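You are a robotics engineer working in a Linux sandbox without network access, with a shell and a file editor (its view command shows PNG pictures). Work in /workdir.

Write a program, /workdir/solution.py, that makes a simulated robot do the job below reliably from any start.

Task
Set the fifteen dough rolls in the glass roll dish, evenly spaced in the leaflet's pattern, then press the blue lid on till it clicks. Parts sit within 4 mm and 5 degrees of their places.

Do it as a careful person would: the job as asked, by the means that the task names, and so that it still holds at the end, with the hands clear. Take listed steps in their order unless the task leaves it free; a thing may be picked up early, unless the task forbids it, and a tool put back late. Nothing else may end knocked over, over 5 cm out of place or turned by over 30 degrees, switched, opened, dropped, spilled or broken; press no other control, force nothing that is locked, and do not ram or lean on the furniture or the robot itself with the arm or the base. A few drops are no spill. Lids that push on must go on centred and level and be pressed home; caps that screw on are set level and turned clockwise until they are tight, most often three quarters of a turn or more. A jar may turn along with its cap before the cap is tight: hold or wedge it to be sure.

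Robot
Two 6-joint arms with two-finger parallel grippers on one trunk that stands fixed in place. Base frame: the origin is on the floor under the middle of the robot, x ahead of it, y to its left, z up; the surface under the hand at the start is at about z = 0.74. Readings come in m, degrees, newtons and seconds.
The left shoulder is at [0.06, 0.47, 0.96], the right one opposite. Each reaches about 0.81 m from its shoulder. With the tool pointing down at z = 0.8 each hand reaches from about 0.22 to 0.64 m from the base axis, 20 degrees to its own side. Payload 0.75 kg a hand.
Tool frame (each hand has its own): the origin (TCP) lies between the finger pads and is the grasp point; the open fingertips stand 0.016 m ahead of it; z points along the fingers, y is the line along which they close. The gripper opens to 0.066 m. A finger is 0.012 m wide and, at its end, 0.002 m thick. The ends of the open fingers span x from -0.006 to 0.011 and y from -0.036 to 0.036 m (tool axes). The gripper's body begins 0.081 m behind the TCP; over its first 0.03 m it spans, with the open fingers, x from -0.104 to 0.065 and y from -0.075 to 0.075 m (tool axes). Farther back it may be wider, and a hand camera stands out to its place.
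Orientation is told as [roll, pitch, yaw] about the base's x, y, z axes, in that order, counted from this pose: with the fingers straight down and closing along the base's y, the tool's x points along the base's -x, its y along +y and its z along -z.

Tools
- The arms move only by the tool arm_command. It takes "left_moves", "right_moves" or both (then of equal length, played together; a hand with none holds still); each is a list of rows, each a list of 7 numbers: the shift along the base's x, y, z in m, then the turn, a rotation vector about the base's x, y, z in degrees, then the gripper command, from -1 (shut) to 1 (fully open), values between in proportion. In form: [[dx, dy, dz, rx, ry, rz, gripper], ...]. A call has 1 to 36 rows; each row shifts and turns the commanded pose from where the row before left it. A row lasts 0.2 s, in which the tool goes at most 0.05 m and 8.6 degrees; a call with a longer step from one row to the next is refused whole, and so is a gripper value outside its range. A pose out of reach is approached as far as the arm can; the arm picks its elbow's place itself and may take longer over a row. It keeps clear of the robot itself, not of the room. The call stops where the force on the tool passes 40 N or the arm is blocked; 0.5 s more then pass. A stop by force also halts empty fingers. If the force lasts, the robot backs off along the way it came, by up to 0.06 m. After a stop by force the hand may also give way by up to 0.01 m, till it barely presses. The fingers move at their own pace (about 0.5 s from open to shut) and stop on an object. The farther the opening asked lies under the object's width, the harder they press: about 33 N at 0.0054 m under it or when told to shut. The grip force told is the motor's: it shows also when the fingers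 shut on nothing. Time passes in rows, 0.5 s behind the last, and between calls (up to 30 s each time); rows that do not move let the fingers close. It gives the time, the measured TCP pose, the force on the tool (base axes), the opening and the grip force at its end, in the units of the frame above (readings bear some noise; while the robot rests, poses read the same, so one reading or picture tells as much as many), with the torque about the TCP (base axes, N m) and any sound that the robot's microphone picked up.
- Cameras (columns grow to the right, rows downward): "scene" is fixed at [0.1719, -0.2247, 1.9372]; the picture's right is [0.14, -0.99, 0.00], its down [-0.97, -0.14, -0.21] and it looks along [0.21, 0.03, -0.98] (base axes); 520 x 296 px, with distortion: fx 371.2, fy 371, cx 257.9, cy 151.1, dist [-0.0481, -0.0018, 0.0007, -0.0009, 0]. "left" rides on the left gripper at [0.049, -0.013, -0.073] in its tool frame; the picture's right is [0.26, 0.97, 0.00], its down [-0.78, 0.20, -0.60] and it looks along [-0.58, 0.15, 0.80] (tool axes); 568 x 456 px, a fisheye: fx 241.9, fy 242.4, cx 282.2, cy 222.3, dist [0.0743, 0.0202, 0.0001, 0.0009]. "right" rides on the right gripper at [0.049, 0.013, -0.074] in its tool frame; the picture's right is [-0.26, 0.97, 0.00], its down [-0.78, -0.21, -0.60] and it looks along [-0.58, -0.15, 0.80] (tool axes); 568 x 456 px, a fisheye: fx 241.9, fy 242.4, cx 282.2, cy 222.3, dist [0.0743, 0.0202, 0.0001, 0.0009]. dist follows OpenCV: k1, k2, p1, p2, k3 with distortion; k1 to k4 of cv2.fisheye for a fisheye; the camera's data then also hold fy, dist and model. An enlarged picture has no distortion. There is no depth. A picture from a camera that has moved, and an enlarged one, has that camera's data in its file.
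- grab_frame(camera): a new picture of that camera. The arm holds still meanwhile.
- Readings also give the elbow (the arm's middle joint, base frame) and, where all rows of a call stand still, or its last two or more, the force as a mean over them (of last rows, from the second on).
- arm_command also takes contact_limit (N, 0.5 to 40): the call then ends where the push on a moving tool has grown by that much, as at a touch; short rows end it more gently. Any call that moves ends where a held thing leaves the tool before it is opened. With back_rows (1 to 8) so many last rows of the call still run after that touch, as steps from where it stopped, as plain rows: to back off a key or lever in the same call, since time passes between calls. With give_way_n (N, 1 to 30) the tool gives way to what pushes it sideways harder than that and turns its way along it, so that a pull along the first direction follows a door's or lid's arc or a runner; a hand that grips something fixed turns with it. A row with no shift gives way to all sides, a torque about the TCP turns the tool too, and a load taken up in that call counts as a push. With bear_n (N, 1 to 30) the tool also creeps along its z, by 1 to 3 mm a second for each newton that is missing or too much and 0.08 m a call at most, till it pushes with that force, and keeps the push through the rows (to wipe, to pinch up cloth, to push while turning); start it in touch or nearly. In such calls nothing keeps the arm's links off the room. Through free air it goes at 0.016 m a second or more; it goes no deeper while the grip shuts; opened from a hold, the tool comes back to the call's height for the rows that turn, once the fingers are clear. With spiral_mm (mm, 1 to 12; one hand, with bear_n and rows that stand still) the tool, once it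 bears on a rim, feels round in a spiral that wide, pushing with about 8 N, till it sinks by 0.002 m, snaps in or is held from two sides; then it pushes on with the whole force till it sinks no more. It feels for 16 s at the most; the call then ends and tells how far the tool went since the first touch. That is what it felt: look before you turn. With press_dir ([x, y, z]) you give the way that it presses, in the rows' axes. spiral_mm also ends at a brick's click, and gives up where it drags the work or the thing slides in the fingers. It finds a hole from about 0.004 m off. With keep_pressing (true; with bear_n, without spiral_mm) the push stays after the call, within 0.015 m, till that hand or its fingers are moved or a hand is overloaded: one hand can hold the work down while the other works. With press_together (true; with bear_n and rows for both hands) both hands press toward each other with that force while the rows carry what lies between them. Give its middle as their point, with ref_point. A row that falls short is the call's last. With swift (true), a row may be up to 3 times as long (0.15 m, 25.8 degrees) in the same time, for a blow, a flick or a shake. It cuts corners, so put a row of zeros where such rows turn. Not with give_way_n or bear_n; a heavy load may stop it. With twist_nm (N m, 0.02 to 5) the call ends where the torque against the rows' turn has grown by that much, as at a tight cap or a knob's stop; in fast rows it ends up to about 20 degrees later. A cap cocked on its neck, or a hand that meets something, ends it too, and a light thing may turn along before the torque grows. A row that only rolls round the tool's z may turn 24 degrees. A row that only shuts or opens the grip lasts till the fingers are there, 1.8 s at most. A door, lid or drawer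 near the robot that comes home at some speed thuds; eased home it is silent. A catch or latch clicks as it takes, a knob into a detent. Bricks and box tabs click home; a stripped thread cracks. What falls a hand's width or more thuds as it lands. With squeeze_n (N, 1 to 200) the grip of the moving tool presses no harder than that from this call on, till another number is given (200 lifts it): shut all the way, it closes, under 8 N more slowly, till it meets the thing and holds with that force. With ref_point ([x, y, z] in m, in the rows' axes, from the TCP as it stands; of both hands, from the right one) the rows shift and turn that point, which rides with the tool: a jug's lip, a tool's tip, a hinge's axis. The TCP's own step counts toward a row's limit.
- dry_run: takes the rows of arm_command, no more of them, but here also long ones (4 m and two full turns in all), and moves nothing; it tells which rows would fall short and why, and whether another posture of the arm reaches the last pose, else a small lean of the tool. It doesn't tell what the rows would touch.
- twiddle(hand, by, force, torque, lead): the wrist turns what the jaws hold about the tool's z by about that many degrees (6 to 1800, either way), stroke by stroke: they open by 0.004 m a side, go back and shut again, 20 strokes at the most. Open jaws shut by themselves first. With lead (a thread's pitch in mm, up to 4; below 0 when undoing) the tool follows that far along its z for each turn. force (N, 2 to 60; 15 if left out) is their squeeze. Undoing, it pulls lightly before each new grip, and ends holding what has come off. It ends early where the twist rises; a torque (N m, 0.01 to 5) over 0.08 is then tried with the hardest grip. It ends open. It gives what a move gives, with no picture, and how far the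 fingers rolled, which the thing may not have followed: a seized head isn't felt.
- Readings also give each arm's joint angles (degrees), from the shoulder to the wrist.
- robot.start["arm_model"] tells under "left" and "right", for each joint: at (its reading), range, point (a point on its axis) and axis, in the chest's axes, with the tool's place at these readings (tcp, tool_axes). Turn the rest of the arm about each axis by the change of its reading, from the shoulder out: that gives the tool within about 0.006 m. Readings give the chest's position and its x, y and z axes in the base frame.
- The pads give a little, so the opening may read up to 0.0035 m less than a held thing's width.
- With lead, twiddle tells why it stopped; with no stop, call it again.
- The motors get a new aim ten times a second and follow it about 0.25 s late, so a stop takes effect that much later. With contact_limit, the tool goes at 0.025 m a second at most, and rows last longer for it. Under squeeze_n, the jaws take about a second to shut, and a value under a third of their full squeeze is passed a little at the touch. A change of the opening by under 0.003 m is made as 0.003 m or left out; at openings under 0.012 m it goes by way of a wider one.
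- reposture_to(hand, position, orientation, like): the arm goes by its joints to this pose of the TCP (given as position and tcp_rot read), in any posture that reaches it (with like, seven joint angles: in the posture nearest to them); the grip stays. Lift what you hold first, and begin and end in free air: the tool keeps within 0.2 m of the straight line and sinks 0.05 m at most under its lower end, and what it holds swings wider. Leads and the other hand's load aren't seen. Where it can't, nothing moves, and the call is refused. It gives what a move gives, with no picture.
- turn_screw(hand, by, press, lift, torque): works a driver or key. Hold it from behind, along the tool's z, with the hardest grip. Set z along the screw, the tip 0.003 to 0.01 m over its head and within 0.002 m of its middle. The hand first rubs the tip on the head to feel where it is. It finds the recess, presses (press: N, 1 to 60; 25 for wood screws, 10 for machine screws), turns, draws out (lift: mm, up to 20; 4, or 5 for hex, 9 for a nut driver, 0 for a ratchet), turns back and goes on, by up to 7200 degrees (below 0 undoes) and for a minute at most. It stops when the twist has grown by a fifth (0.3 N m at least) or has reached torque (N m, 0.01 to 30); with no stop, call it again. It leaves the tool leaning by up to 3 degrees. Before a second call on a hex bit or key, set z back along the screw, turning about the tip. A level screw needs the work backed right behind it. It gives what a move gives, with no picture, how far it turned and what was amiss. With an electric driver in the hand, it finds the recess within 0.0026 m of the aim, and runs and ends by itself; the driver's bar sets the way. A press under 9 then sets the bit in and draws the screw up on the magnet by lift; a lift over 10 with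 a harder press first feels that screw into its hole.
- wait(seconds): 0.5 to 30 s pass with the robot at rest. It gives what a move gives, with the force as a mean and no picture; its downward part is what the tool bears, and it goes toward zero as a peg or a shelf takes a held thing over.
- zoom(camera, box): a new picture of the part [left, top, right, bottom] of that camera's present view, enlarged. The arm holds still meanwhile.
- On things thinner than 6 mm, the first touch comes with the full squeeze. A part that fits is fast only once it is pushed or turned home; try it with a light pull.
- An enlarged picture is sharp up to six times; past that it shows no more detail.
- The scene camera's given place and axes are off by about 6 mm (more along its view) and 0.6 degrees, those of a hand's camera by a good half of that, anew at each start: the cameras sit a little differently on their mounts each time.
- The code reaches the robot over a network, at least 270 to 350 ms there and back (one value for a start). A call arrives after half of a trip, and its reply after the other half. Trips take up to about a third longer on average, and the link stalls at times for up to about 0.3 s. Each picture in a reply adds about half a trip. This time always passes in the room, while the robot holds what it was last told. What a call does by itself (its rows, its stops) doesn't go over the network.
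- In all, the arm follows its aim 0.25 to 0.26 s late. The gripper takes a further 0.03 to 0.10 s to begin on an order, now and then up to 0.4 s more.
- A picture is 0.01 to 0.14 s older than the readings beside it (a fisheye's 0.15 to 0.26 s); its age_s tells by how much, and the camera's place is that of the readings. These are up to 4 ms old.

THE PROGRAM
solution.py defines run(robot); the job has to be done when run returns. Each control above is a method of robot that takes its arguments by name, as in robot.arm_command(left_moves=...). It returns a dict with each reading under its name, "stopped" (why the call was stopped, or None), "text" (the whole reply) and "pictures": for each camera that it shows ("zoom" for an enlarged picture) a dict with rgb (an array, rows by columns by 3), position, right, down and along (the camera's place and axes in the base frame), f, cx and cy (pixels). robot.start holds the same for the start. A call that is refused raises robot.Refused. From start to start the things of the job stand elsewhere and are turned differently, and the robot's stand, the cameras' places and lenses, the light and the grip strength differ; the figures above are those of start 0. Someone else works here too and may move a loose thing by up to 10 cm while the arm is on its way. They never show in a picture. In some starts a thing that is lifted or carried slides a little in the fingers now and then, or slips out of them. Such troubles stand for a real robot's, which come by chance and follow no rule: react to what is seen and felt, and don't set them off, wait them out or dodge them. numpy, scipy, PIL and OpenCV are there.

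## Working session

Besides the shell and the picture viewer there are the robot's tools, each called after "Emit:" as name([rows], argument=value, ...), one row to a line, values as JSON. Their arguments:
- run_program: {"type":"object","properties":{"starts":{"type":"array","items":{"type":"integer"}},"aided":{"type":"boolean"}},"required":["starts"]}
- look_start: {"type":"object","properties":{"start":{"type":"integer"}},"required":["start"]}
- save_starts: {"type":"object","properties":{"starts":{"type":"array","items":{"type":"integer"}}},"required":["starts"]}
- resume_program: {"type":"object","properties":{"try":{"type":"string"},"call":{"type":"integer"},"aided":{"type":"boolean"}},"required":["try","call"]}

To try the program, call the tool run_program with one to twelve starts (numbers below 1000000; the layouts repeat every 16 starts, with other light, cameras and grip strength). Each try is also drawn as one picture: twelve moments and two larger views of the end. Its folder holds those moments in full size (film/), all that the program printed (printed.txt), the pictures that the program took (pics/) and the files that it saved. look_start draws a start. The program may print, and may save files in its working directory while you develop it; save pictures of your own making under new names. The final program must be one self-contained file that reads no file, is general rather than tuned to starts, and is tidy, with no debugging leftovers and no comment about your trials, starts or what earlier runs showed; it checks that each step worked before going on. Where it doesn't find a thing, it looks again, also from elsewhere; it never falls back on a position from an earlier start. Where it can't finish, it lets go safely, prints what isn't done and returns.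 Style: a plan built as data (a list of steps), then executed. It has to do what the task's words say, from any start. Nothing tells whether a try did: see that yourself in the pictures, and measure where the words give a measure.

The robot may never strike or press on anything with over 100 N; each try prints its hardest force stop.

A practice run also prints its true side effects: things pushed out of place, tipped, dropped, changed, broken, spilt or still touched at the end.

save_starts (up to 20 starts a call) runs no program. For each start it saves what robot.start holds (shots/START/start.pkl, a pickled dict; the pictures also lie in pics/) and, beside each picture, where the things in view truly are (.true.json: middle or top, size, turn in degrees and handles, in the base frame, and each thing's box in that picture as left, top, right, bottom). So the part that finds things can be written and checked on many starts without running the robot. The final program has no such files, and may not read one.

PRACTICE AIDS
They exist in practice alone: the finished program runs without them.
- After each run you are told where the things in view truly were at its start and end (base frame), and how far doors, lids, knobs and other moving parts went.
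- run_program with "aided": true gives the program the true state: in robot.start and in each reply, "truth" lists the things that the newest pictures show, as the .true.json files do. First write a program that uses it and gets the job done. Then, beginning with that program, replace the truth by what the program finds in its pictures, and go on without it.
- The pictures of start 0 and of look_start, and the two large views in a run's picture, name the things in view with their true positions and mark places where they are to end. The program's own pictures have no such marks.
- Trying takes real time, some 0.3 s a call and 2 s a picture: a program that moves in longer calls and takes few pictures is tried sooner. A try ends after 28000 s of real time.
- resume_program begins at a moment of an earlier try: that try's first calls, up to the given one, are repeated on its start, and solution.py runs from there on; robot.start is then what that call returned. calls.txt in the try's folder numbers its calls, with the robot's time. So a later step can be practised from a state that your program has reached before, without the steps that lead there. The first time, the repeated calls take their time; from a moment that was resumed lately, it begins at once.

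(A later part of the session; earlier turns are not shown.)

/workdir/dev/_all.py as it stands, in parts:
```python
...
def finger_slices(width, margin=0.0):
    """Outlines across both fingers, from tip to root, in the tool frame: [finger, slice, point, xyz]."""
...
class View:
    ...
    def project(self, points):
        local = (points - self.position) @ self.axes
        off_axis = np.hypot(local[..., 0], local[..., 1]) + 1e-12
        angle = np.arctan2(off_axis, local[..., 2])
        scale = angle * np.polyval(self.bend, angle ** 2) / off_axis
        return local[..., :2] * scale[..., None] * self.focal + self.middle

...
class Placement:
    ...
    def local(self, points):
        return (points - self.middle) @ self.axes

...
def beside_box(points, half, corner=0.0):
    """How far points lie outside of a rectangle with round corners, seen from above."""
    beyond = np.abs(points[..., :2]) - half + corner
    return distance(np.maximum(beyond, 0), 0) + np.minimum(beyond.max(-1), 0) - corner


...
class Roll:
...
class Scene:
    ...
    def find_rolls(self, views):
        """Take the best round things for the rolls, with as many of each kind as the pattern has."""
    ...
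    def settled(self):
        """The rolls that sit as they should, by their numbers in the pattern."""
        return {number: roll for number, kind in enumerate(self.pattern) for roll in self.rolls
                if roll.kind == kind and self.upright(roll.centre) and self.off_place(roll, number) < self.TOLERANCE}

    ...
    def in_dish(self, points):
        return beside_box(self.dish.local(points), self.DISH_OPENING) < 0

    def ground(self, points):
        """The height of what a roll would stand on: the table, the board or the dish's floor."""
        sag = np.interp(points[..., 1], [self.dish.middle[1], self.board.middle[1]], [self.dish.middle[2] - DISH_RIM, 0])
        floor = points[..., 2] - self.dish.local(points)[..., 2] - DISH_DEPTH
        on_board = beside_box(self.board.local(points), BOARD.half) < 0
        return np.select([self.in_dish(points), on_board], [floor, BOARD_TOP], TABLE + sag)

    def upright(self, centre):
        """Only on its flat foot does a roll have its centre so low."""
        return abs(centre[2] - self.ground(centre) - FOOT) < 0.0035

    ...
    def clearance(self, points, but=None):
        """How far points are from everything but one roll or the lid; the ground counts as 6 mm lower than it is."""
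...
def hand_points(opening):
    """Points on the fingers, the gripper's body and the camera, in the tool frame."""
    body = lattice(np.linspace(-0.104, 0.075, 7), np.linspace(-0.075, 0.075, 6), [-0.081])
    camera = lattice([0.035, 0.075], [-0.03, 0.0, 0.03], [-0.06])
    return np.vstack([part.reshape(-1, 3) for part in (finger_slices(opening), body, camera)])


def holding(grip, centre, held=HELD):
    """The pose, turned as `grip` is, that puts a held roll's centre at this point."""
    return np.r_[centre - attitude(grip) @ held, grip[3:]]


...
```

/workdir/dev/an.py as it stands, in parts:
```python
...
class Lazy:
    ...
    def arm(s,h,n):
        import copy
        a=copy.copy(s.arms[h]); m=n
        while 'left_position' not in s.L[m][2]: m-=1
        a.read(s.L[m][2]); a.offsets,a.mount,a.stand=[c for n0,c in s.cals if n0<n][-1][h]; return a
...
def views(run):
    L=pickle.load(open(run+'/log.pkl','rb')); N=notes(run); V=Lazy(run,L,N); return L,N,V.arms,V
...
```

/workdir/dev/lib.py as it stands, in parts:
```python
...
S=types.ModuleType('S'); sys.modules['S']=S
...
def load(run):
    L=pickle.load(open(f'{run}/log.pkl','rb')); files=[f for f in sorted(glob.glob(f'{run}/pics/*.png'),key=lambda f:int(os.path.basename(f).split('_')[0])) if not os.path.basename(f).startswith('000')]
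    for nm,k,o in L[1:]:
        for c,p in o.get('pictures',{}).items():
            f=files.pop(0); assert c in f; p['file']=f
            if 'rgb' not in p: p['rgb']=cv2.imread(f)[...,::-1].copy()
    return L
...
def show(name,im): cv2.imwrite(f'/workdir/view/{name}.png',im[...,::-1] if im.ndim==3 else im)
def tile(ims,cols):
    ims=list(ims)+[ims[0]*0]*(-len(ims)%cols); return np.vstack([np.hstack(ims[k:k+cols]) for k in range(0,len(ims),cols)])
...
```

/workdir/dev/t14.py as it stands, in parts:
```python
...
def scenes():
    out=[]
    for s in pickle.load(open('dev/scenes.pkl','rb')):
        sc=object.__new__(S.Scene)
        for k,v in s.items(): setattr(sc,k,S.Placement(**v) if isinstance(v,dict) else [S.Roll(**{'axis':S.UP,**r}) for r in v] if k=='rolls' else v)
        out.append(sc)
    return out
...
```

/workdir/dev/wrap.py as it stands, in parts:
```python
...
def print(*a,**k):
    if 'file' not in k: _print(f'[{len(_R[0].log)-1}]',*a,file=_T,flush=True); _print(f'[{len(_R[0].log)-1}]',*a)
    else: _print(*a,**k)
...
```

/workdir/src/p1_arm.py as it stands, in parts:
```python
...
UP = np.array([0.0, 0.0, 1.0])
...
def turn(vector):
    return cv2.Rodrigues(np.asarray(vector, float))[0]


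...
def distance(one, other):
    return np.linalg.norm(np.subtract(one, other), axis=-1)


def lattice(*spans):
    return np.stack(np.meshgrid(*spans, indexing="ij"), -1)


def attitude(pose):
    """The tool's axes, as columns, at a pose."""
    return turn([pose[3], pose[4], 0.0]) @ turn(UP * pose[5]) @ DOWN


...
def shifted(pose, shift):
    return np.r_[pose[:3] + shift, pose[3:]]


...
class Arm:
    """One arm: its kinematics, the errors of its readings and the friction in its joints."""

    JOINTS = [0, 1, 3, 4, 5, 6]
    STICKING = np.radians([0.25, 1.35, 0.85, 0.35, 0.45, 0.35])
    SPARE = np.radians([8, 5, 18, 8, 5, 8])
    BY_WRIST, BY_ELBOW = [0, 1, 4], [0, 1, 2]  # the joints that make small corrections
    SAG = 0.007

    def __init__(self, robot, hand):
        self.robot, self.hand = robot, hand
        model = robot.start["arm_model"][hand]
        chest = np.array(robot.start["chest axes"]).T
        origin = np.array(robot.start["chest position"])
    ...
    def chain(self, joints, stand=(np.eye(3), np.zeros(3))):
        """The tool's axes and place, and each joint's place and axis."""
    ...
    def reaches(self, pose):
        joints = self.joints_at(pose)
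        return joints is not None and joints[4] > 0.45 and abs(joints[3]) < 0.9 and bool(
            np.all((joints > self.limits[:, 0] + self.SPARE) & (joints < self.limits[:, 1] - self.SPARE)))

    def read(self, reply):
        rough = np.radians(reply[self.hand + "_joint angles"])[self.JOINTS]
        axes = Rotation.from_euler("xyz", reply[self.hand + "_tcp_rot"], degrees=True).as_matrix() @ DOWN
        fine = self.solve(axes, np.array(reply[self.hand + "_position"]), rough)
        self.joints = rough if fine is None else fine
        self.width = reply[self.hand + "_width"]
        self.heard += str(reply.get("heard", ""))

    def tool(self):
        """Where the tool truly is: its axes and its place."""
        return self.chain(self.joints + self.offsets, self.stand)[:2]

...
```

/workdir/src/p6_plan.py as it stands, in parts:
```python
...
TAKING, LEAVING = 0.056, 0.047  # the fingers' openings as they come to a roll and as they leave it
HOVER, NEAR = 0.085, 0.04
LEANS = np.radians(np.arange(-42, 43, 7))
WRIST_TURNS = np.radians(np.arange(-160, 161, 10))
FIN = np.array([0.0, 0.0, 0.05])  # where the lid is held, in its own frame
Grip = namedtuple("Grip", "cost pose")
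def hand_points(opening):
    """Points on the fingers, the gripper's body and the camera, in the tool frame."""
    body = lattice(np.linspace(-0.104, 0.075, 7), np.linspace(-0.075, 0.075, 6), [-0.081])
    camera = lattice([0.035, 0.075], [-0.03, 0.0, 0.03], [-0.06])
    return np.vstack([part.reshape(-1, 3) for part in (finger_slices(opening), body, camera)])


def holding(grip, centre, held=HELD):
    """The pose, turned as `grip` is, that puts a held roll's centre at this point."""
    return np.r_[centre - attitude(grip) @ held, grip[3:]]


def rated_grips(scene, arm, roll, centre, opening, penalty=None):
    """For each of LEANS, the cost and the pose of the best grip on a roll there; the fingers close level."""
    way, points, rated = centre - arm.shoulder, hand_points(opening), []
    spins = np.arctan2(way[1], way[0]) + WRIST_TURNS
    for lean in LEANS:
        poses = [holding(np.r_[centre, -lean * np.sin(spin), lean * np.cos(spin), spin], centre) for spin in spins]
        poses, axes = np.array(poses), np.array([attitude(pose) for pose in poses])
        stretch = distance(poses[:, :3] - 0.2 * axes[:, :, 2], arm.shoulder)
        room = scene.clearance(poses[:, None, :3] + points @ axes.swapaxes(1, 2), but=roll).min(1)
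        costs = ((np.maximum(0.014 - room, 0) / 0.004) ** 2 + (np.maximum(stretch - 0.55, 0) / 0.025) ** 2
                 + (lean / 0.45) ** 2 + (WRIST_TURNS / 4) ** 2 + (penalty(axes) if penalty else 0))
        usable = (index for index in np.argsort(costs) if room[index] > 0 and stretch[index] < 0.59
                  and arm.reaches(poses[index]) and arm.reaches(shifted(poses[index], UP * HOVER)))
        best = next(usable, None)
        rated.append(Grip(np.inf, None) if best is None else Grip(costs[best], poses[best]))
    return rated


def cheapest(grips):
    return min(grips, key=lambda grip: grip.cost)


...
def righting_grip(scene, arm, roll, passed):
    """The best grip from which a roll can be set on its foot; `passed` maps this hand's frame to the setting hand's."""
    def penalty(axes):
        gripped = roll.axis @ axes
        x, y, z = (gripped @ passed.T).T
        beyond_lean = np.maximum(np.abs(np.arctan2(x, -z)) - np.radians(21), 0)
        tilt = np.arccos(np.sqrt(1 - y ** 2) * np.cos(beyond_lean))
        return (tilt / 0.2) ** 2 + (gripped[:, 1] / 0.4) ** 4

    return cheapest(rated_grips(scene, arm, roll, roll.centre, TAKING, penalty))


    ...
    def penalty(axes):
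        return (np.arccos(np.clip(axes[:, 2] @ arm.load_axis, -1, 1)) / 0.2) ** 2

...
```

View /workdir/start0/pics/000_scene.png

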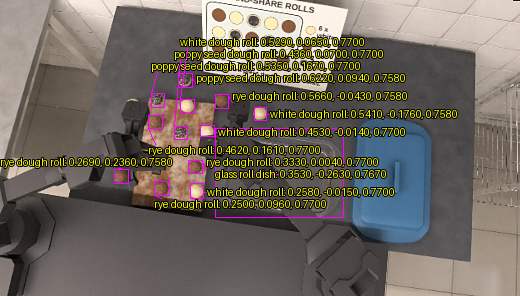

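```bash
cd /workdir && cat dev/t14.py dev/lib.py | head -120; timeout 500 python3 dev/dry.py -v 41
```

```text
import sys,time; sys.path.insert(0,'dev')
from lib import *
def scenes():
    out=[]
    for s in pickle.load(open('dev/scenes.pkl','rb')):
        sc=object.__new__(S.Scene)
        for k,v in s.items(): setattr(sc,k,S.Placement(**v) if isinstance(v,dict) else [S.Roll(**{'axis':S.UP,**r}) for r in v] if k=='rolls' else v)
        out.append(sc)
    return out
def room(sc,pose,op,roll): return sc.clearance(pose[:3]+S.hand_points(op)@S.attitude(pose).T,but=roll).min()*1000
def lean(p): return np.degrees(-p[3]*np.sin(p[5])+p[4]*np.cos(p[5]))
if __name__=='__main__':
  SC=scenes(); runs=sorted(glob.glob('runs/007_*'))
  for k in (0,2):
    sc=SC[k]; arms=settled(runs[k])[1]; a=arms['right']; full=[S.Roll('x',sc.place(n)) for n in range(15)]; sc.rolls=full
    for n in range(15):
        t=time.time()
        for op in (S.LEAVING,S.TAKING):
            R=S.rated_grips(sc,a,full[n],sc.place(n)+S.UP*0.002,op); c,p=min(R,key=lambda r:r[0])
            print(n,S.GRID[n][:2],'cost %.1f lean %.0f spin %.0f room %.1f'%(c,lean(p),np.degrees(p[5]),room(sc,p,op,full[n])) if p is not None else None,np.round([r[0] for r in R]) if op==S.LEAVING else '',end='  ')
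        print('%.1fs'%(time.time()-t))
import glob,pickle,sys,types,os
import numpy as np,cv2
np.set_printoptions(precision=4,suppress=True,linewidth=200)
S=types.ModuleType('S'); sys.modules['S']=S
exec(compile(''.join(open(f).read() for f in sorted(glob.glob('/workdir/src/p*.py'))),'/workdir/dev/_all.py','exec'),S.__dict__)
open('/workdir/dev/_all.py','w').write(''.join(open(f).read() for f in sorted(glob.glob('/workdir/src/p*.py'))))
def load(run):
    L=pickle.load(open(f'{run}/log.pkl','rb')); files=[f for f in sorted(glob.glob(f'{run}/pics/*.png'),key=lambda f:int(os.path.basename(f).split('_')[0])) if not os.path.basename(f).startswith('000')]
    for nm,k,o in L[1:]:
        for c,p in o.get('pictures',{}).items():
            f=files.pop(0); assert c in f; p['file']=f
            if 'rgb' not in p: p['rgb']=cv2.imread(f)[...,::-1].copy()
    return L
def replay(L):
    rb=types.SimpleNamespace(start=L[0][2]); arms={h:S.Arm(rb,h) for h in('left','right')}; V=[]
    for n,(nm,k,o) in enumerate(L):
        if 'left_position' in o:
            for a in arms.values(): a.read(o)
        for c,p in o.get('pictures',{}).items():
            if c in arms and n: v=S.View(p,arms[c]); v.tag=nm; v.file=p['file']; v.n=n; v.truth=o.get('truth'); V.append(v)
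    return arms,V
def show(name,im): cv2.imwrite(f'/workdir/view/{name}.png',im[...,::-1] if im.ndim==3 else im)
def tile(ims,cols):
    ims=list(ims)+[ims[0]*0]*(-len(ims)%cols); return np.vstack([np.hstack(ims[k:k+cols]) for k in range(0,len(ims),cols)])
def settled(run,n=20,force=False):
    L=load(run); arms,V=replay(L); f=f'{run}/cal.pkl'
    if force or not os.path.exists(f):
        np.save(f'{run}/points.npy',S.calibrate(list(arms.values()),V[:n])); pickle.dump({h:(a.offsets,a.mount,a.stand) for h,a in arms.items()},open(f,'wb'))
    for h,(o,m,st) in pickle.load(open(f,'rb')).items(): arms[h].offsets,arms[h].mount,arms[h].stand=o,m,st
    for v in V: v.settle()
    return L,arms,V
def ortho(v,c,yaw,z,hx,hy,res):
    a,b=np.meshgrid(np.arange(-hx,hx,res),np.arange(hy,-hy,-res)); cs,sn=np.cos(np.radians(yaw)),np.sin(np.radians(yaw))
    X=np.stack([c[0]+a*cs-b*sn,c[1]+a*sn+b*cs,a*0+z],-1); uv=v.project(X).astype(np.float32)
    return cv2.remap(v.rgb,uv[...,0],uv[...,1],cv2.INTER_CUBIC)
def tri(vs,pxs):
    A=np.zeros((3,3));b=np.zeros(3)
    for v,p in zip(vs,pxs):
        d=v.rays(np.array(p,float)); M=np.eye(3)-np.outer(d,d); A+=M; b+=M@v.position
    return np.linalg.solve(A,b)

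from scipy.spatial.transform import Rotation as Ro
def truth_rolls(T):
    return [dict(t,kind=t['name'].split()[0],c=np.array(t['centre'])-[0,0,0.004*np.cos(np.radians(t['tilt']))]) for t in T if 'dough' in t['name']]
def align(V,T):
    """rigid map truth -> my frame"""
    A=np.array([t['c'] for t in T if not t['tilt']]); C=np.array([S.fit_roll(V,c,0.009,0.004)[0] for c in A]); w=np.ones(len(A))
    for _ in range(4):
        ma,mc=np.average(A,0,w),np.average(C,0,w); R=Ro.align_vectors(C-mc,A-ma,weights=w)[0].as_matrix(); sh=mc-R@ma; w=1/(1+(np.linalg.norm(A@R.T+sh-C,axis=1)/0.002)**2)
    return R,sh
def dataset(pat='runs/007_*'):
    out=[]
    for run in sorted(glob.glob(pat)):
        L,arms,V=settled(run); T=truth_rolls(L[0][2]['truth']); f=run+'/align.pkl'
        if not os.path.exists(f): pickle.dump(align(V[:20],T),open(f,'wb'))
        R,sh=pickle.load(open(f,'rb'))
        for t in T: t['p']=R@t['c']+sh
        out.append(types.SimpleNamespace(run=run,L=L,arms=arms,V=V,T=T,R=R,sh=sh))
    return out
def crop(v,c,half=0.04,n=160):
    d=S.unit(c-v.position); u=S.unit(np.cross(d,S.UP)); w=np.cross(d,u); g=np.linspace(-half,half,n)
    return cv2.remap(v.rgb,v.project(c+g[None,:,None]*u+g[:,None,None]*w).astype(np.float32),None,cv2.INTER_CUBIC)
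start41 27 56s 14 ['Lr(0.61,0.09) TILT12 -28/6mm>(0.26,0.11) -35/11mm t5', 'Lw(0.58,0.23) TILT33 0/10mm>(0.26,0.11) 28/11mm t6', '!! neither hand gets at the rolls that are left']
   Rw(0.29,0.09) -14/12mm>dish -14/12mm t0 | Rr(0.55,-0.09) -14/13mm>dish -14/6mm t0 | Lw(0.24,0.19) 0/13mm>(0.26,0.11) 0/13mm t0 | Rw(0.26,0.11) -14/12mm>dish -14/9mm t0 | Lw(0.39,0.15) 0/13mm>(0.26,0.11) 0/13mm t0 | Rw(0.26,0.11) -14/12mm>dish -14/12mm t0 | Lr(0.24,0.27) 0/13mm>(0.26,0.11) 0/13mm t0 | Rr(0.26,0.11) -14/12mm>dish -14/6mm t0 | Lp(0.49,0.17) 0/12mm>(0.26,0.11) 0/13mm t0 | Rp(0.26,0.11) -14/12mm>dish -14/11mm t0 | Lp(0.31,0.27) 0/13mm>(0.26,0.11) 0/13mm t0 | Rp(0.26,0.11) -14/12mm>dish -14/8mm t0 | Lr(0.46,0.27) 0/13mm>(0.26,0.11) 0/13mm t0 | Rr(0.26,0.11) 14/12mm>dish 14/6mm t0 | Lw(0.30,0.35) 7/14mm>(0.26,0.11) 7/13mm t0 | Rw(0.26,0.11) -14/12mm>dish -14/5mm t0 | Lr(0.37,0.36) 0/13mm>(0.26,0.11) 0/13mm t0 | Rr(0.26,0.11) -14/12mm>dish -14/6mm t0 | Lp(0.47,0.34) 0/13mm>(0.26,0.11) 0/13mm t0 | Rp(0.26,0.11) -14/12mm>dish -14/8mm t0 | Lp(0.59,0.33) 0/14mm>(0.26,0.11) 0/13mm t0 | Rp(0.26,0.11) -14/12mm>dish -14/12mm t0 | Lr(0.61,0.09) TILT12 -28/6mm>(0.26,0.11) -35/11mm t5 | Rr(0.26,0.11) -14/12mm>dish -14/11mm t0 | Lw(0.58,0.23) TILT33 0/10mm>(0.26,0.11) 28/11mm t6 | Rw(0.26,0.11) -14/12mm>dish -14/6mm t0 | !! neither hand gets at the rolls that are left
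```

```bash
cd /workdir && cat > dev/t20.py <<'E'
import sys; sys.path.insert(0,'dev')
from t14 import *
SC=scenes(); runs=sorted(glob.glob('runs/007_*'))
k=[i for i,r in enumerate(runs) if r.endswith('41')][0]; sc=SC[k]
L,arms,V=settled(runs[k]); sc.find_rolls(V)
print(sc.dish.middle,np.degrees(sc.dish.yaw),sc.board.middle,np.degrees(sc.board.yaw),sc.leaflet.middle)
r=min(sc.rolls,key=lambda r:S.distance(r.centre[:2],[0.537,0.004])); print(r, sc.dish.local(r.centre), sc.board.local(r.centre),sc.upright(r.centre))
print([ (x.kind,x.centre.round(3)) for x in sc.rolls if S.distance(x.centre,r.centre)<0.1])
for a in arms.values():
    print(a.hand,a.shoulder)
    way=r.centre-a.shoulder; spins=np.arctan2(way[1],way[0])+S.WRIST_TURNS; pts=S.hand_points(S.TAKING)
    for lean_ in S.LEANS:
        row=''
        for spin in spins:
            p=S.holding(np.r_[r.centre,-lean_*np.sin(spin),lean_*np.cos(spin),spin],r.centre); A=S.attitude(p)
            st=S.distance(p[:3]-0.2*A[:,2],a.shoulder); rm=sc.clearance(p[:3]+pts@A.T,but=r).min()
            row+='s' if st>0.59 else 'c' if rm<=0 else 'r' if not a.reaches(p) else 'h' if not a.reaches(S.shifted(p,S.UP*S.HOVER)) else '#'
        print('%4.0f'%np.degrees(lean_),row)
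show('a',tile([v.rgb for v in V if v.clear[tuple(np.clip(v.project(r.centre).astype(int)[::-1],0,[455,567]))]][:6],3))
E
timeout 500 python3 dev/t20.py
```

```text
[ 0.3792 -0.1474  0.7952] 90.48163257428125 [0.3859 0.1938 0.7521] 0.6309772517809796 [0.7136 0.0057 0.884 ]
Roll(kind='white', centre=array([0.537 , 0.004 , 0.7551]), axis=array([0., 0., 1.])) [ 0.1501 -0.1589 -0.0406] [ 0.149  -0.1914  0.0026] True
[('white', array([0.537, 0.004, 0.755])), ('rye', array([ 0.554, -0.094,  0.755]))]
left [0.06 0.47 0.96]
 -42 sssssssssssrccccccccccsssssssssss
 -35 sssssssssssscccccccccssssssssssss
 -28 ssssssssssssscccccccsssssssssssss
 -21 sssssssssssssssssssssssssssssssss
 -14 sssssssssssssssssssssssssssssssss
  -7 sssssssssssssssssssssssssssssssss
   0 sssssssssssssssssssssssssssssssss
   7 sssssssssssssssssssssssssssssssss
  14 sssssssssssssssssssssssssssssssss
  21 sssssssssssssssssssssssssssssssss
  28 ccssssssssssssssssssssssssssssscc
  35 cccsssssssssssssssssssssssssssccc
  42 ccccssssssssssssssssssssssssscccc
right [ 0.0598 -0.47    0.96  ]
 -42 sssssssssssscccccccccssssssssssss
 -35 sssssssssssscccccccccssssssssssss
 -28 sssssssssssssscccccssssssssssssss
 -21 sssssssssssssssssssssssssssssssss
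 -14 sssssssssssssssssssssssssssssssss
  -7 sssssssssssssssssssssssssssssssss
   0 sssssssssssssssssssssssssssssssss
   7 sssssssssssssssssssssssssssssssss
  14 sssssssssssssssssssssssssssssssss
  21 sssssssssssssssssssssssssssssssss
  28 ccssssssssssssssssssssssssssssscc
  35 cccsssssssssssssssssssssssssssccc
  42 cccsssssssssssssssssssssssssssccc
```

```bash
cd /workdir && timeout 200 python3 dev/an.py runs/010_start14 -s | grep -n -i -A3 "pass_on" | head -20; ls runs/010_start14 runs/010_start14/film
```

```text
runs/010_start14:
calls.txt
film
film.png
log.pkl
notes.pkl
pics
printed.txt
solution.py
trace.txt

runs/010_start14/film:
00_0s.png
01_127s.png
02_329s.png
03_804s.png
04_1229s.png
05_1874s.png
06_2571s.png
07_3348s.png
08_4121s.png
09_5065s.png
10_6230s.png
11_7388s.png
```

```bash
cd /workdir && timeout 200 python3 dev/an.py runs/010_start14 -s | grep -v "take\|leave\|carry_to" | head -80
```

```text
0-0 put_down  
0-53 survey  
53-92 turn_over  
55-68 close_in  
73-79 close_in  
81-92 put_on_board  
92-144 survey  
144-165 set_aside  
146-153 close_in  
165-217 survey  
217-235 set_aside  
219-225 close_in  
235-287 survey  
287-306 set_aside  
289-296 close_in  
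306-358 survey  
358-374 set_aside  
360-365 close_in  
374-426 survey  
426-446 set_aside  
428-436 close_in  
446-498 survey  
498-518 set_aside  
500-510 close_in  
518-570 survey  
570-602 turn_over  
572-578 close_in  
583-589 close_in  
591-602 put_on_board  
602-654 survey  
654-671 set_aside  
656-662 close_in  
671-723 survey  
723-752 turn_over  
725-731 close_in  
736-742 close_in  
744-752 put_on_board  
752-804 survey  
804-823 set_aside  
806-816 close_in  
823-875 survey  
875-910 turn_over  
877-883 close_in  
888-895 close_in  
897-910 put_on_board  
910-962 survey  
962-980 set_aside  
964-970 close_in  
980-1032 survey  
1032-1048 set_aside  
1034-1040 close_in  
1048-1100 survey  
1100-1132 turn_over  
1102-1109 close_in  
1114-1121 close_in  
1123-1132 put_on_board  
1132-1184 survey  
1184-1225 turn_over  
1186-1193 close_in  
1198-1205 close_in  
1207-1225 put_on_board  
1225-1277 survey  
1277-1310 turn_over  
1279-1285 close_in  
1290-1296 close_in  
1298-1310 put_on_board  
1310-1362 survey  
1362-1384 set_aside  
1365-1371 close_in  
1384-1436 survey  
1436-1467 turn_over  
1438-1444 close_in  
1449-1455 close_in  
1457-1467 put_on_board  
1467-1519 survey  
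1519-1543 turn_over  !! the left arm was stopped: stopped in row 2 (right hand): the held thing left the tool; the commanded pose is now the measured one
1521-1530 close_in  
1535-1542 close_in  
1543-1557 put_down  
1544-1557 put_on_board  
```

View /workdir/runs/010_start14/film.png

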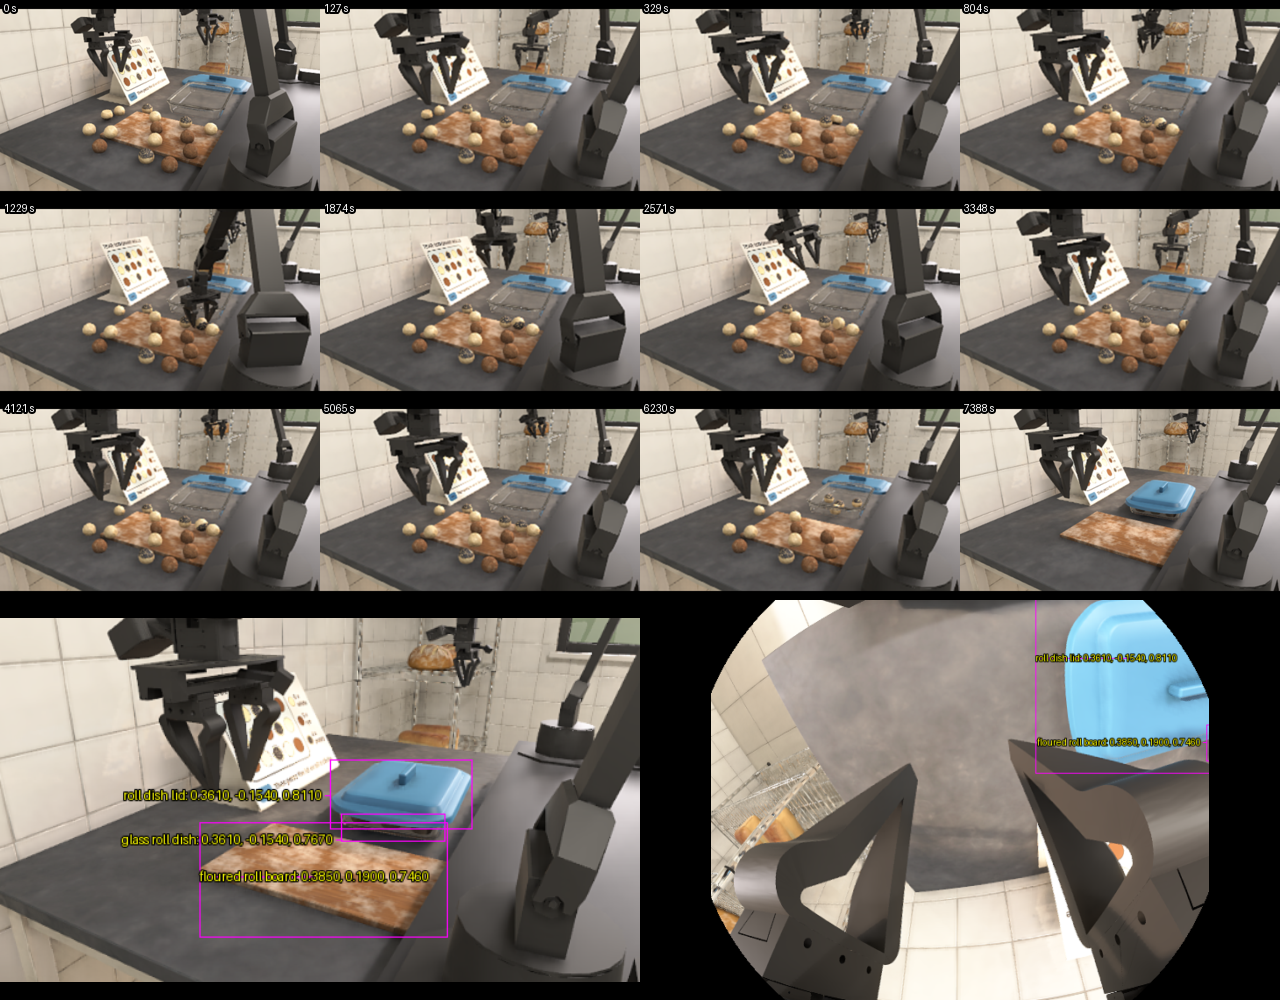

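```bash
cd /workdir && cat > dev/t21.py <<'E'
import sys; sys.path.insert(0,'dev')
from an import *
L,N,arms,V=views('runs/010_start14')
ims=[]
for n in [73,583,736]:
    for m in range(n,n+2):
        if L[m][0]=='grab_frame':
            v=V[m]; o=V.arm('left' if v.arm.hand=='right' else 'right',m); A,p=o.tool(); print(m,v.arm.hand,((v.position-p)@A).round(3))
            im=cv2.resize(v.rgb,None,fx=1.5,fy=1.5,interpolation=cv2.INTER_CUBIC); im=np.clip(255*(im/255.)**0.6,0,255).astype(np.uint8)
            def line(a,b,c):
                P=v.project(np.linspace(a,b,20)@A.T+p)*1.5; cv2.polylines(im,[P.round().astype(np.int32)],False,c,1)
            for x in(-0.104,-0.04,0.04,0.065): line([x,-.075,-.081],[x,.075,-.081],(255,0,0))
            for y in(-0.075,-0.025,0.025,0.075): line([-.104,y,-.081],[.065,y,-.081],(0,255,0))
            ims.append(im)
show('a',tile(ims[:2],2))
E
timeout 200 python3 dev/t21.py
```

```text
74 right [-0.008 -0.043  0.172]
584 right [-0.011 -0.042  0.173]
737 right [-0.011 -0.041  0.173]
```

View /workdir/view/a.png

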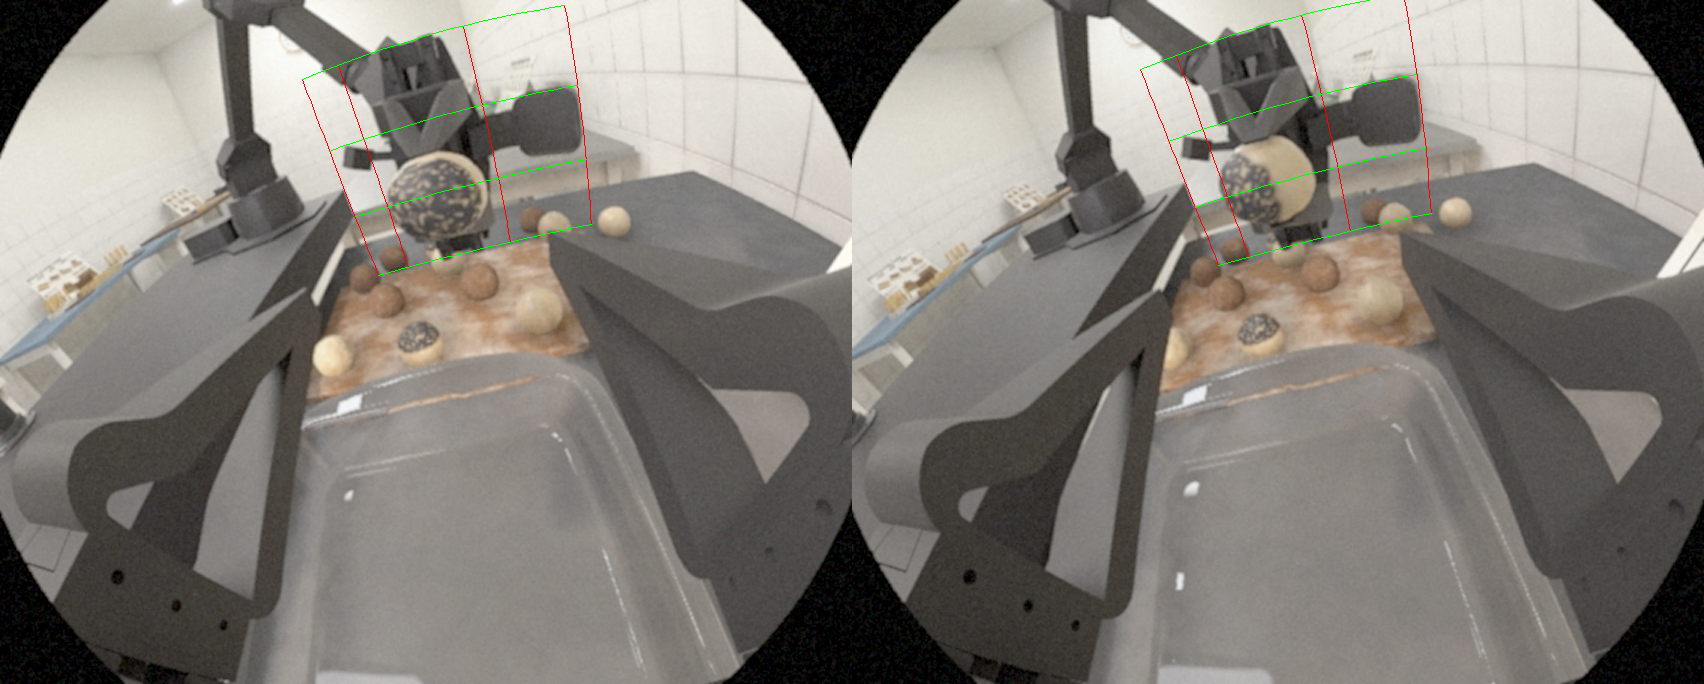

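```bash
cd /workdir && python3 - <<'E'
import re
s=open('src/p6_plan.py').read()
old=s[s.index('    body = lattice(np.linspace(-0.104'):s.index('def holding(')]
new='''    rail = lattice([-0.036, 0.0, 0.036], np.linspace(-0.075, 0.075, 7), [-0.081])
    bracket = lattice(np.linspace(-0.104, -0.05, 4), [-0.025, 0.0, 0.025], [-0.081])
    camera = lattice([0.04, 0.066], [-0.026, 0.0, 0.026], [-0.064])
    return np.vstack([part.reshape(-1, 3) for part in (finger_slices(opening), rail, bracket, camera)])


'''
open('src/p6_plan.py','w').write(s.replace(old,new))
E
timeout 500 python3 dev/t20.py; python3 - <<'E'
import json,glob,numpy as np
for k in range(16):
    T={}
    for f in glob.glob(f'/workdir/shots/{k}/**/*.true.json',recursive=True):
        d=json.load(open(f)); d=d if isinstance(d,list) else d.get('things',d)
        for t in d: T[t['name'],tuple(np.round(t.get('centre',t.get('middle',[0,0,0])),3))]=t
    dish=[t for (n,_),t in T.items() if 'glass' in n][0]; c=np.array(dish['centre'])
    R=[np.array(t['centre']) for (n,_),t in T.items() if 'dough' in n]
    d=sorted((min(np.hypot(r[0]-.06,r[1]-.47),np.hypot(r[0]-.06,r[1]+.47)),r[0],r[1]) for r in R)[::-1]
    print(k,len(R),c[:2],np.round(d[:3],3).tolist())
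E
```

```text
[ 0.3792 -0.1474  0.7952] 90.48163257428125 [0.3859 0.1938 0.7521] 0.6309772517809796 [0.7136 0.0057 0.884 ]
Roll(kind='white', centre=array([0.537 , 0.004 , 0.7551]), axis=array([0., 0., 1.])) [ 0.1501 -0.1589 -0.0406] [ 0.149  -0.1914  0.0026] True
[('white', array([0.537, 0.004, 0.755])), ('rye', array([ 0.554, -0.094,  0.755]))]
left [0.06 0.47 0.96]
 -42 sssssssssssrccccccccccsssssssssss
 -35 sssssssssssscccccccccssssssssssss
 -28 ssssssssssssscccccccsssssssssssss
 -21 sssssssssssssssssssssssssssssssss
 -14 sssssssssssssssssssssssssssssssss
  -7 sssssssssssssssssssssssssssssssss
   0 sssssssssssssssssssssssssssssssss
   7 sssssssssssssssssssssssssssssssss
  14 sssssssssssssssssssssssssssssssss
  21 sssssssssssssssssssssssssssssssss
  28 ccssssssssssssssssssssssssssssscc
  35 cccsssssssssssssssssssssssssssccc
  42 ccccsssssssssssssssssssssssssrccc
right [ 0.0598 -0.47    0.96  ]
 -42 sssssssssssscccccccccssssssssssss
 -35 sssssssssssscccccccccssssssssssss
 -28 sssssssssssssscccccssssssssssssss
 -21 sssssssssssssssssssssssssssssssss
 -14 sssssssssssssssssssssssssssssssss
  -7 sssssssssssssssssssssssssssssssss
   0 sssssssssssssssssssssssssssssssss
   7 sssssssssssssssssssssssssssssssss
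  14 sssssssssssssssssssssssssssssssss
  21 sssssssssssssssssssssssssssssssss
  28 ccssssssssssssssssssssssssssssscc
  35 cccsssssssssssssssssssssssssssccc
  42 cccsssssssssssssssssssssssssssccc
0 15 [ 0.353 -0.263] [[0.676, 0.622, 0.094], [0.662, 0.566, -0.043], [0.62, 0.529, 0.065]]
1 15 [ 0.337 -0.216] [[0.662, 0.544, -0.018], [0.645, 0.554, 0.056], [0.603, 0.57, 0.149]]
2 15 [ 0.366 -0.363] [[0.684, 0.616, 0.071], [0.676, 0.616, -0.086], [0.632, 0.494, -0.011]]
3 14 [ 0.357 -0.246] [[0.691, 0.619, 0.064], [0.669, 0.543, 0.007], [0.589, 0.46, 0.038]]
4 15 [ 0.375 -0.35 ] [[0.686, 0.619, -0.072], [0.635, 0.542, 0.056], [0.584, 0.521, -0.111]]
5 15 [ 0.408 -0.213] [[0.66, 0.625, 0.129], [0.658, 0.602, -0.097], [0.64, 0.644, 0.208]]
6 15 [ 0.333 -0.3  ] [[0.666, 0.598, 0.077], [0.638, 0.528, 0.037], [0.628, 0.61, 0.167]]
7 15 [ 0.365 -0.247] [[0.648, 0.608, 0.125], [0.597, 0.565, -0.151], [0.594, 0.431, 0.006]]
8 15 [ 0.357 -0.36 ] [[0.692, 0.614, -0.056], [0.682, 0.603, 0.057], [0.606, 0.454, -0.01]]
9 15 [ 0.375 -0.15 ] [[0.67, 0.607, 0.083], [0.667, 0.534, -0.001], [0.615, 0.55, -0.099]]
10 15 [ 0.37  -0.199] [[0.682, 0.62, 0.08], [0.631, 0.605, 0.151], [0.621, 0.513, 0.045]]
11 15 [ 0.339 -0.246] [[0.644, 0.539, 0.04], [0.64, 0.545, -0.052], [0.629, 0.599, 0.146]]
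12 15 [ 0.326 -0.152] [[0.647, 0.551, -0.049], [0.628, 0.598, 0.146], [0.595, 0.602, 0.225]]
13 15 [ 0.325 -0.2  ] [[0.658, 0.566, 0.05], [0.622, 0.491, -0.022], [0.614, 0.562, 0.117]]
14 15 [ 0.361 -0.153] [[0.666, 0.623, 0.115], [0.641, 0.536, 0.041], [0.64, 0.631, 0.182]]
15 15 [ 0.373 -0.203] [[0.681, 0.585, -0.036], [0.665, 0.608, 0.093], [0.594, 0.558, -0.146]]
```

```bash
cd /workdir && cat >> dev/t20.py <<'E'
print('---- general search')
for a in arms.values():
  for opening in (0.056,0.050):
    way=r.centre-a.shoulder; pts=S.hand_points(opening); out=[]
    for lean_ in np.radians(np.arange(-60,61,5)):
      for side in np.radians(np.arange(-15,16,5)):
        for spin in np.arctan2(way[1],way[0])+S.WRIST_TURNS:
          for depth in (0.0095,0.013):
            lv=S.turn(S.UP*spin)@[side,lean_,0]
            p=S.holding(np.r_[r.centre,lv[:2],spin],r.centre,np.array([0.001,0,depth])); A=S.attitude(p)
            st=S.distance(p[:3]-0.2*A[:,2],a.shoulder)
            if st>0.60: continue
            cl=sc.clearance(p[:3]+pts@A.T,but=r); out.append((cl.min()*1000,st,np.degrees(lean_),np.degrees(side),np.degrees(spin-np.arctan2(way[1],way[0])),depth,*pts[cl.argmin()],a.reaches(p)))
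    out=np.array(sorted(out,reverse=True)); print(a.hand,opening); print(out[:5].round(3)); print(out[out[:,3]==0][:4].round(3))
print(np.degrees(a.limits))
E
timeout 500 python3 dev/t20.py | sed -n '/general/,$p'
```

```text
---- general search
left 0.056
[[   8.666    0.59    15.      15.    -130.       0.013   -0.021    0.031   -0.032    0.   ]
 [   8.108    0.591  -15.     -15.      50.       0.013    0.066    0.026   -0.064    0.   ]
 [   7.213    0.593  -15.     -15.      60.       0.013    0.029    0.033   -0.05     0.   ]
 [   7.213    0.592   15.      15.    -120.       0.013   -0.027   -0.033   -0.05     0.   ]
 [   6.55     0.599  -45.      -5.     -50.       0.013    0.03     0.05    -0.064    0.   ]]
[[  4.169   0.58  -50.      0.    -50.      0.013   0.03    0.05   -0.064   0.   ]
 [  3.6     0.581 -50.      0.    -50.      0.01   -0.019  -0.046  -0.026   0.   ]
 [  3.427   0.584 -45.      0.    -50.      0.013  -0.019  -0.046  -0.026   0.   ]
 [  1.897   0.59  -40.      0.    -50.      0.013  -0.017  -0.044  -0.02    0.   ]]
left 0.05
[[   8.759    0.597  -40.     -10.     -40.       0.013   -0.017   -0.041   -0.02     0.   ]
 [   8.249    0.599  -35.     -15.     -30.       0.013    0.008    0.028    0.016    0.   ]
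 [   8.249    0.598   35.      15.     150.       0.013   -0.006   -0.028    0.016    0.   ]
 [   8.211    0.59    15.      15.    -130.       0.013   -0.021    0.028   -0.032    0.   ]
 [   8.108    0.591  -15.     -15.      50.       0.013    0.066    0.026   -0.064    0.   ]]
[[  5.8     0.584 -45.      0.    -50.      0.013  -0.019  -0.043  -0.026   0.   ]
 [  5.679   0.58  -50.      0.    -50.      0.013   0.03    0.047  -0.064   0.   ]
 [  5.323   0.581 -50.      0.    -50.      0.01    0.03    0.047  -0.064   0.   ]
 [  4.459   0.59  -40.      0.    -50.      0.013  -0.019  -0.043  -0.026   0.   ]]
right 0.056
[[  7.56    0.599 -15.     15.    -30.      0.013   0.023   0.031  -0.032   0.   ]
 [  7.56    0.598  15.    -15.    150.      0.013  -0.021  -0.031  -0.032   0.   ]
 [  5.425   0.599  15.    -15.    150.      0.01   -0.006   0.03    0.016   0.   ]
 [  3.814   0.593 -20.     10.    -30.      0.013   0.025   0.032  -0.038   0.   ]
 [  3.814   0.591  20.    -10.    150.      0.013  -0.023  -0.032  -0.038   0.   ]]
[[  0.076   0.597 -25.      0.    -30.      0.013   0.027   0.032  -0.044   0.   ]
 [  0.076   0.596  25.      0.    150.      0.013  -0.025  -0.032  -0.044   0.   ]
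 [ -2.448   0.599 -25.      0.    -30.      0.01    0.027   0.032  -0.044   0.   ]
 [ -2.448   0.597  25.      0.    150.      0.01   -0.025  -0.032  -0.044   0.   ]]
right 0.05
[[  7.05    0.599 -15.     15.    -30.      0.013   0.023   0.028  -0.032   0.   ]
 [  7.05    0.598  15.    -15.    150.      0.013  -0.021  -0.028  -0.032   0.   ]
 [  6.195   0.599  15.    -15.    150.      0.01   -0.006   0.028   0.016   0.   ]
 [  3.295   0.593 -20.     10.    -30.      0.013   0.025   0.029  -0.038   0.   ]
 [  3.295   0.591  20.    -10.    150.      0.013  -0.023  -0.029  -0.038   0.   ]]
[[ -0.85    0.597 -25.      0.    -30.      0.013   0.025   0.029  -0.038   0.   ]
 [ -0.85    0.596  25.      0.    150.      0.013  -0.023  -0.029  -0.038   0.   ]
 [ -3.101   0.599 -25.      0.    -30.      0.01    0.027   0.029  -0.044   0.   ]
 [ -3.101   0.597  25.      0.    150.      0.01   -0.025  -0.029  -0.044   0.   ]]
[[-175.  175.]
 [-104.   70.]
 [   2.  178.]
 [-175.  175.]
 [-105.  126.]
 [-175.  175.]]
```

```bash
cd /workdir && sed -i 's/,a.reaches(p)))/,*(np.degrees(a.joints_at(p)) if cl.min()>0.002 and a.joints_at(p) is not None else [0]*6)))/' dev/t20.py && timeout 500 python3 dev/t20.py | sed -n '/general/,$p' | head -24; cat > dev/t22.py <<'E'
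import sys; sys.path.insert(0,'dev')
from t14 import *
L,arms,V=settled('runs/007_start41'); a=arms['right']
print(a.origins.round(4), a.axes.round(3), a.home_point, np.degrees(a.home),np.degrees(a.offsets))
print(S.distance(a.origins[1],a.origins[2]),S.distance(a.origins[2],a.origins[4]),S.distance(a.origins[4],a.home_point))
for e in range(0,50,5):
    j=a.home.copy(); j[2]=np.radians(e); o=a.chain(j)[2]; print(e,S.distance(o[1],o[4]).round(4))
E
python3 dev/t22.py
```

```text
---- general search
left 0.056
[[   8.666    0.59    15.      15.    -130.       0.013   -0.021    0.031   -0.032   45.88    66.391   37.871   -3.325   54.037 -126.625]
 [   8.108    0.591  -15.     -15.      50.       0.013    0.066    0.026   -0.064   45.712   66.911   36.7     -3.147   54.733   53.094]
 [   7.213    0.593  -15.     -15.      60.       0.013    0.029    0.033   -0.05    46.975   68.008   34.48    -7.817   56.766   66.082]
 [   7.213    0.592   15.      15.    -120.       0.013   -0.027   -0.033   -0.05    47.165   67.599   35.426   -8.031   56.221 -113.569]
 [   6.55     0.599  -45.      -5.     -50.       0.013    0.03     0.05    -0.064   33.039   75.789   28.042   45.805   64.322  -76.588]]
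[[  4.169   0.58  -50.      0.    -50.      0.013   0.03    0.05   -0.064  32.691  68.844  45.001  55.679  53.458 -90.617]
 [  3.6     0.581 -50.      0.    -50.      0.01   -0.019  -0.046  -0.026  32.926  69.544  44.003  55.51   53.444 -90.165]
 [  3.427   0.584 -45.      0.    -50.      0.013  -0.019  -0.046  -0.026  33.792  68.998  41.878  47.908  54.58  -83.483]
 [  1.897   0.59  -40.      0.    -50.      0.013  -0.017  -0.044  -0.02    0.      0.      0.      0.      0.      0.   ]]
left 0.05
[[   8.759    0.597  -40.     -10.     -40.       0.013   -0.017   -0.041   -0.02    34.223   73.789   30.128   41.037   62.449  -64.341]
 [   8.249    0.599  -35.     -15.     -30.       0.013    0.008    0.028    0.016   35.075   74.2     27.844   36.78    63.511  -50.936]
 [   8.249    0.598   35.      15.     150.       0.013   -0.006   -0.028    0.016   34.968   73.436   29.658   37.186   62.69   128.226]
 [   8.211    0.59    15.      15.    -130.       0.013   -0.021    0.028   -0.032   45.88    66.391   37.871   -3.325   54.037 -126.625]
 [   8.108    0.591  -15.     -15.      50.       0.013    0.066    0.026   -0.064   45.712   66.911   36.7     -3.147   54.733   53.094]]
[[  5.8     0.584 -45.      0.    -50.      0.013  -0.019  -0.043  -0.026  33.792  68.998  41.878  47.908  54.58  -83.483]
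 [  5.679   0.58  -50.      0.    -50.      0.013   0.03    0.047  -0.064  32.691  68.844  45.001  55.679  53.458 -90.617]
 [  5.323   0.581 -50.      0.    -50.      0.01    0.03    0.047  -0.064  32.926  69.544  44.003  55.51   53.444 -90.165]
 [  4.459   0.59  -40.      0.    -50.      0.013  -0.019  -0.043  -0.026  34.967  69.941  37.422  40.24   57.038 -76.344]]
right 0.056
[[   7.56     0.599  -15.      15.     -30.       0.013    0.023    0.031   -0.032   42.573   71.166   28.06     6.646   62.038   23.457]
 [   7.56     0.598   15.     -15.     150.       0.013   -0.021   -0.031   -0.032   42.676   70.115   30.293    6.64    60.772 -156.572]
[[ 0.0598 -0.47    0.9119]
 [ 0.0598 -0.47    0.96  ]
 [ 0.1717 -0.3142  1.1983]
 [ 0.2883 -0.1521  1.2088]
 [ 0.3465 -0.071   1.214 ]
 [ 0.3453 -0.0726  1.1093]] [[ 0.     0.     1.   ]
 [-0.812  0.583  0.   ]
 [-0.812  0.583  0.   ]
 [ 0.583  0.811  0.053]
 [-0.812  0.583  0.001]
 [-0.011 -0.015 -1.   ]] [ 0.3443 -0.074   1.0143] [54.31 27.6  59.39  0.03 94.08 53.93] [ 0.2372  0.0502 -0.3356  0.4837 -1.1251  2.1476]
0.305911983210547 0.2999357824411739 0.19973464897346577
0 0.6029
5 0.605
10 0.6058
15 0.6055
20 0.6041
25 0.6015
30 0.5977
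35 0.5929
40 0.5868
45 0.5797
```

```bash
cd /workdir && python3 - <<'E'
s=open('src/p6_plan.py').read()
old=s[s.index('def rated_grips('):s.index('def cheapest(')]
new='''def rated_grips(scene, arm, roll, centre, opening, penalty=None, slant=0.0):
    """For each of LEANS, the cost and the pose of the best grip on a roll there.

    The fingers close level, or so far off level as `slant` says.
    """
    way, points, rated = centre - arm.shoulder, hand_points(opening), []
    spins = np.arctan2(way[1], way[0]) + WRIST_TURNS
    for lean in LEANS:
        poses = np.array([holding(np.r_[centre, turn(UP * spin)[:2, :2] @ [slant, lean], spin], centre) for spin in spins])
        axes = np.array([attitude(pose) for pose in poses])
        stretch = distance(poses[:, :3] - 0.2 * axes[:, :, 2], arm.shoulder)
        room = scene.clearance(poses[:, None, :3] + points @ axes.swapaxes(1, 2), but=roll).min(1)
        costs = ((np.maximum(0.014 - room, 0) / 0.004) ** 2 + (np.maximum(stretch - 0.55, 0) / 0.025) ** 2
                 + (lean / 0.45) ** 2 + (WRIST_TURNS / 4) ** 2 + (penalty(axes) if penalty else 0))
        usable = (index for index in np.argsort(costs) if room[index] > 0 and stretch[index] < 0.6
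                  and arm.reaches(poses[index]) and arm.reaches(shifted(poses[index], UP * HOVER)))
        best = next(usable, None)
        rated.append(Grip(np.inf, None) if best is None else Grip(costs[best], poses[best]))
    return rated


'''
s=s.replace(old,new)
s=s.replace('''    return cheapest(rated_grips(scene, arm, roll, roll.centre, TAKING, penalty))
''','''    return cheapest(grip for slant in SLANTS
                    for grip in rated_grips(scene, arm, roll, roll.centre, TAKING, penalty, slant))
''')
s=s.replace("WRIST_TURNS = np.radians","SLANTS = np.radians([0, -13, 13])\nWRIST_TURNS = np.radians")
open('src/p6_plan.py','w').write(s)
s=open('src/p1_arm.py').read()
s=s.replace("SPARE = np.radians([8, 5, 18, 8, 5, 8])","SPARE = np.radians([8, 2, 18, 8, 5, 8])")
open('src/p1_arm.py','w').write(s)
E
cat > dev/t23.py <<'E'
# map of spots where a lone roll can be gripped
import sys; sys.path.insert(0,'dev')
from t14 import *
SC=scenes(); runs=sorted(glob.glob('runs/007_*'))
for tag in sys.argv[1:]:
    k=[i for i,r in enumerate(runs) if r.endswith(tag)][0]; sc=SC[k]; L,arms,V=settled(runs[k]); true=[r.centre for r in sc.rolls]
    print(tag,'rolls beside dish',np.sort([S.beside_box(sc.dish.local(c),S.DISH.half,0.06) for c in true])[:4].round(3))
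    for x in np.arange(0.66,0.47,-0.015):
        row=''
        for y in np.arange(0.15,-0.25,-0.025):
            c=np.array([x,y,0.76]); c[2]=sc.ground(c)+S.FOOT; r=S.Roll('x',c,S.UP); sc.rolls=[r]
            if sc.in_dish(c) or sc.clearance(c+S.UP*0.006,but=r)<0.02: row+='  . '; continue
            a=arms['left'] if y>0.06 else arms['right']; g=S.righting_grip(sc,a,r,np.eye(3))
            if g.cost>12: g=min(g,S.righting_grip(sc,arms['right' if a.hand=='left' else 'left'],r,np.eye(3)),key=lambda g:g.cost)
            row+=' XX ' if g.pose is None else ' %2.0f '%g.cost
        print('%.3f'%x,row,flush=True)
E
timeout 570 python3 dev/t23.py 41
```

```text
41 rolls beside dish [0.041 0.051 0.056 0.101]
0.660   .   .   .   .   .   .   .   .   .   .   .   .   .   .   .   . 
0.645   .   .   .   .   .   .   .   .   .   .   .   .   .   .   4   2 
0.630   .   .   .   .   .   .   .   .   .   .   6   3   2   2   1   1 
0.615   .   .   .   .   .   .  XX  12   6   4   3   2   1   1   1   1 
0.600   .   .   4   6   6   9  16   6   4   3   2   1   1   1   1   1 
0.585   2   3   2   2   3   5   8   5   4   3   2   1   1   1   1   0 
0.570   .   .   .   .   2   4  11   7   4   2   2   1   1   1   0   0 
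0.555   1   1   1   .   2   3  10   8   7   3   2   1   1   0   0   0 
0.540   0   1   1   .   2   6  14   9   8   6   3   3   1   0   0   0 
0.525   0   0   1   .   3   8  XX  XX  XX  11   8   7   6   3   2   1 
0.510   0   0   0   .   3   8   .   .   .   .   .   .   .   .   .   . 
0.495   0   0   0   .   4   .   .   .   .   .   .   .   .   .   .   . 
0.480   0   0   0   .   .   .   .   .   .   .   .   .   .   .   .   . 
```

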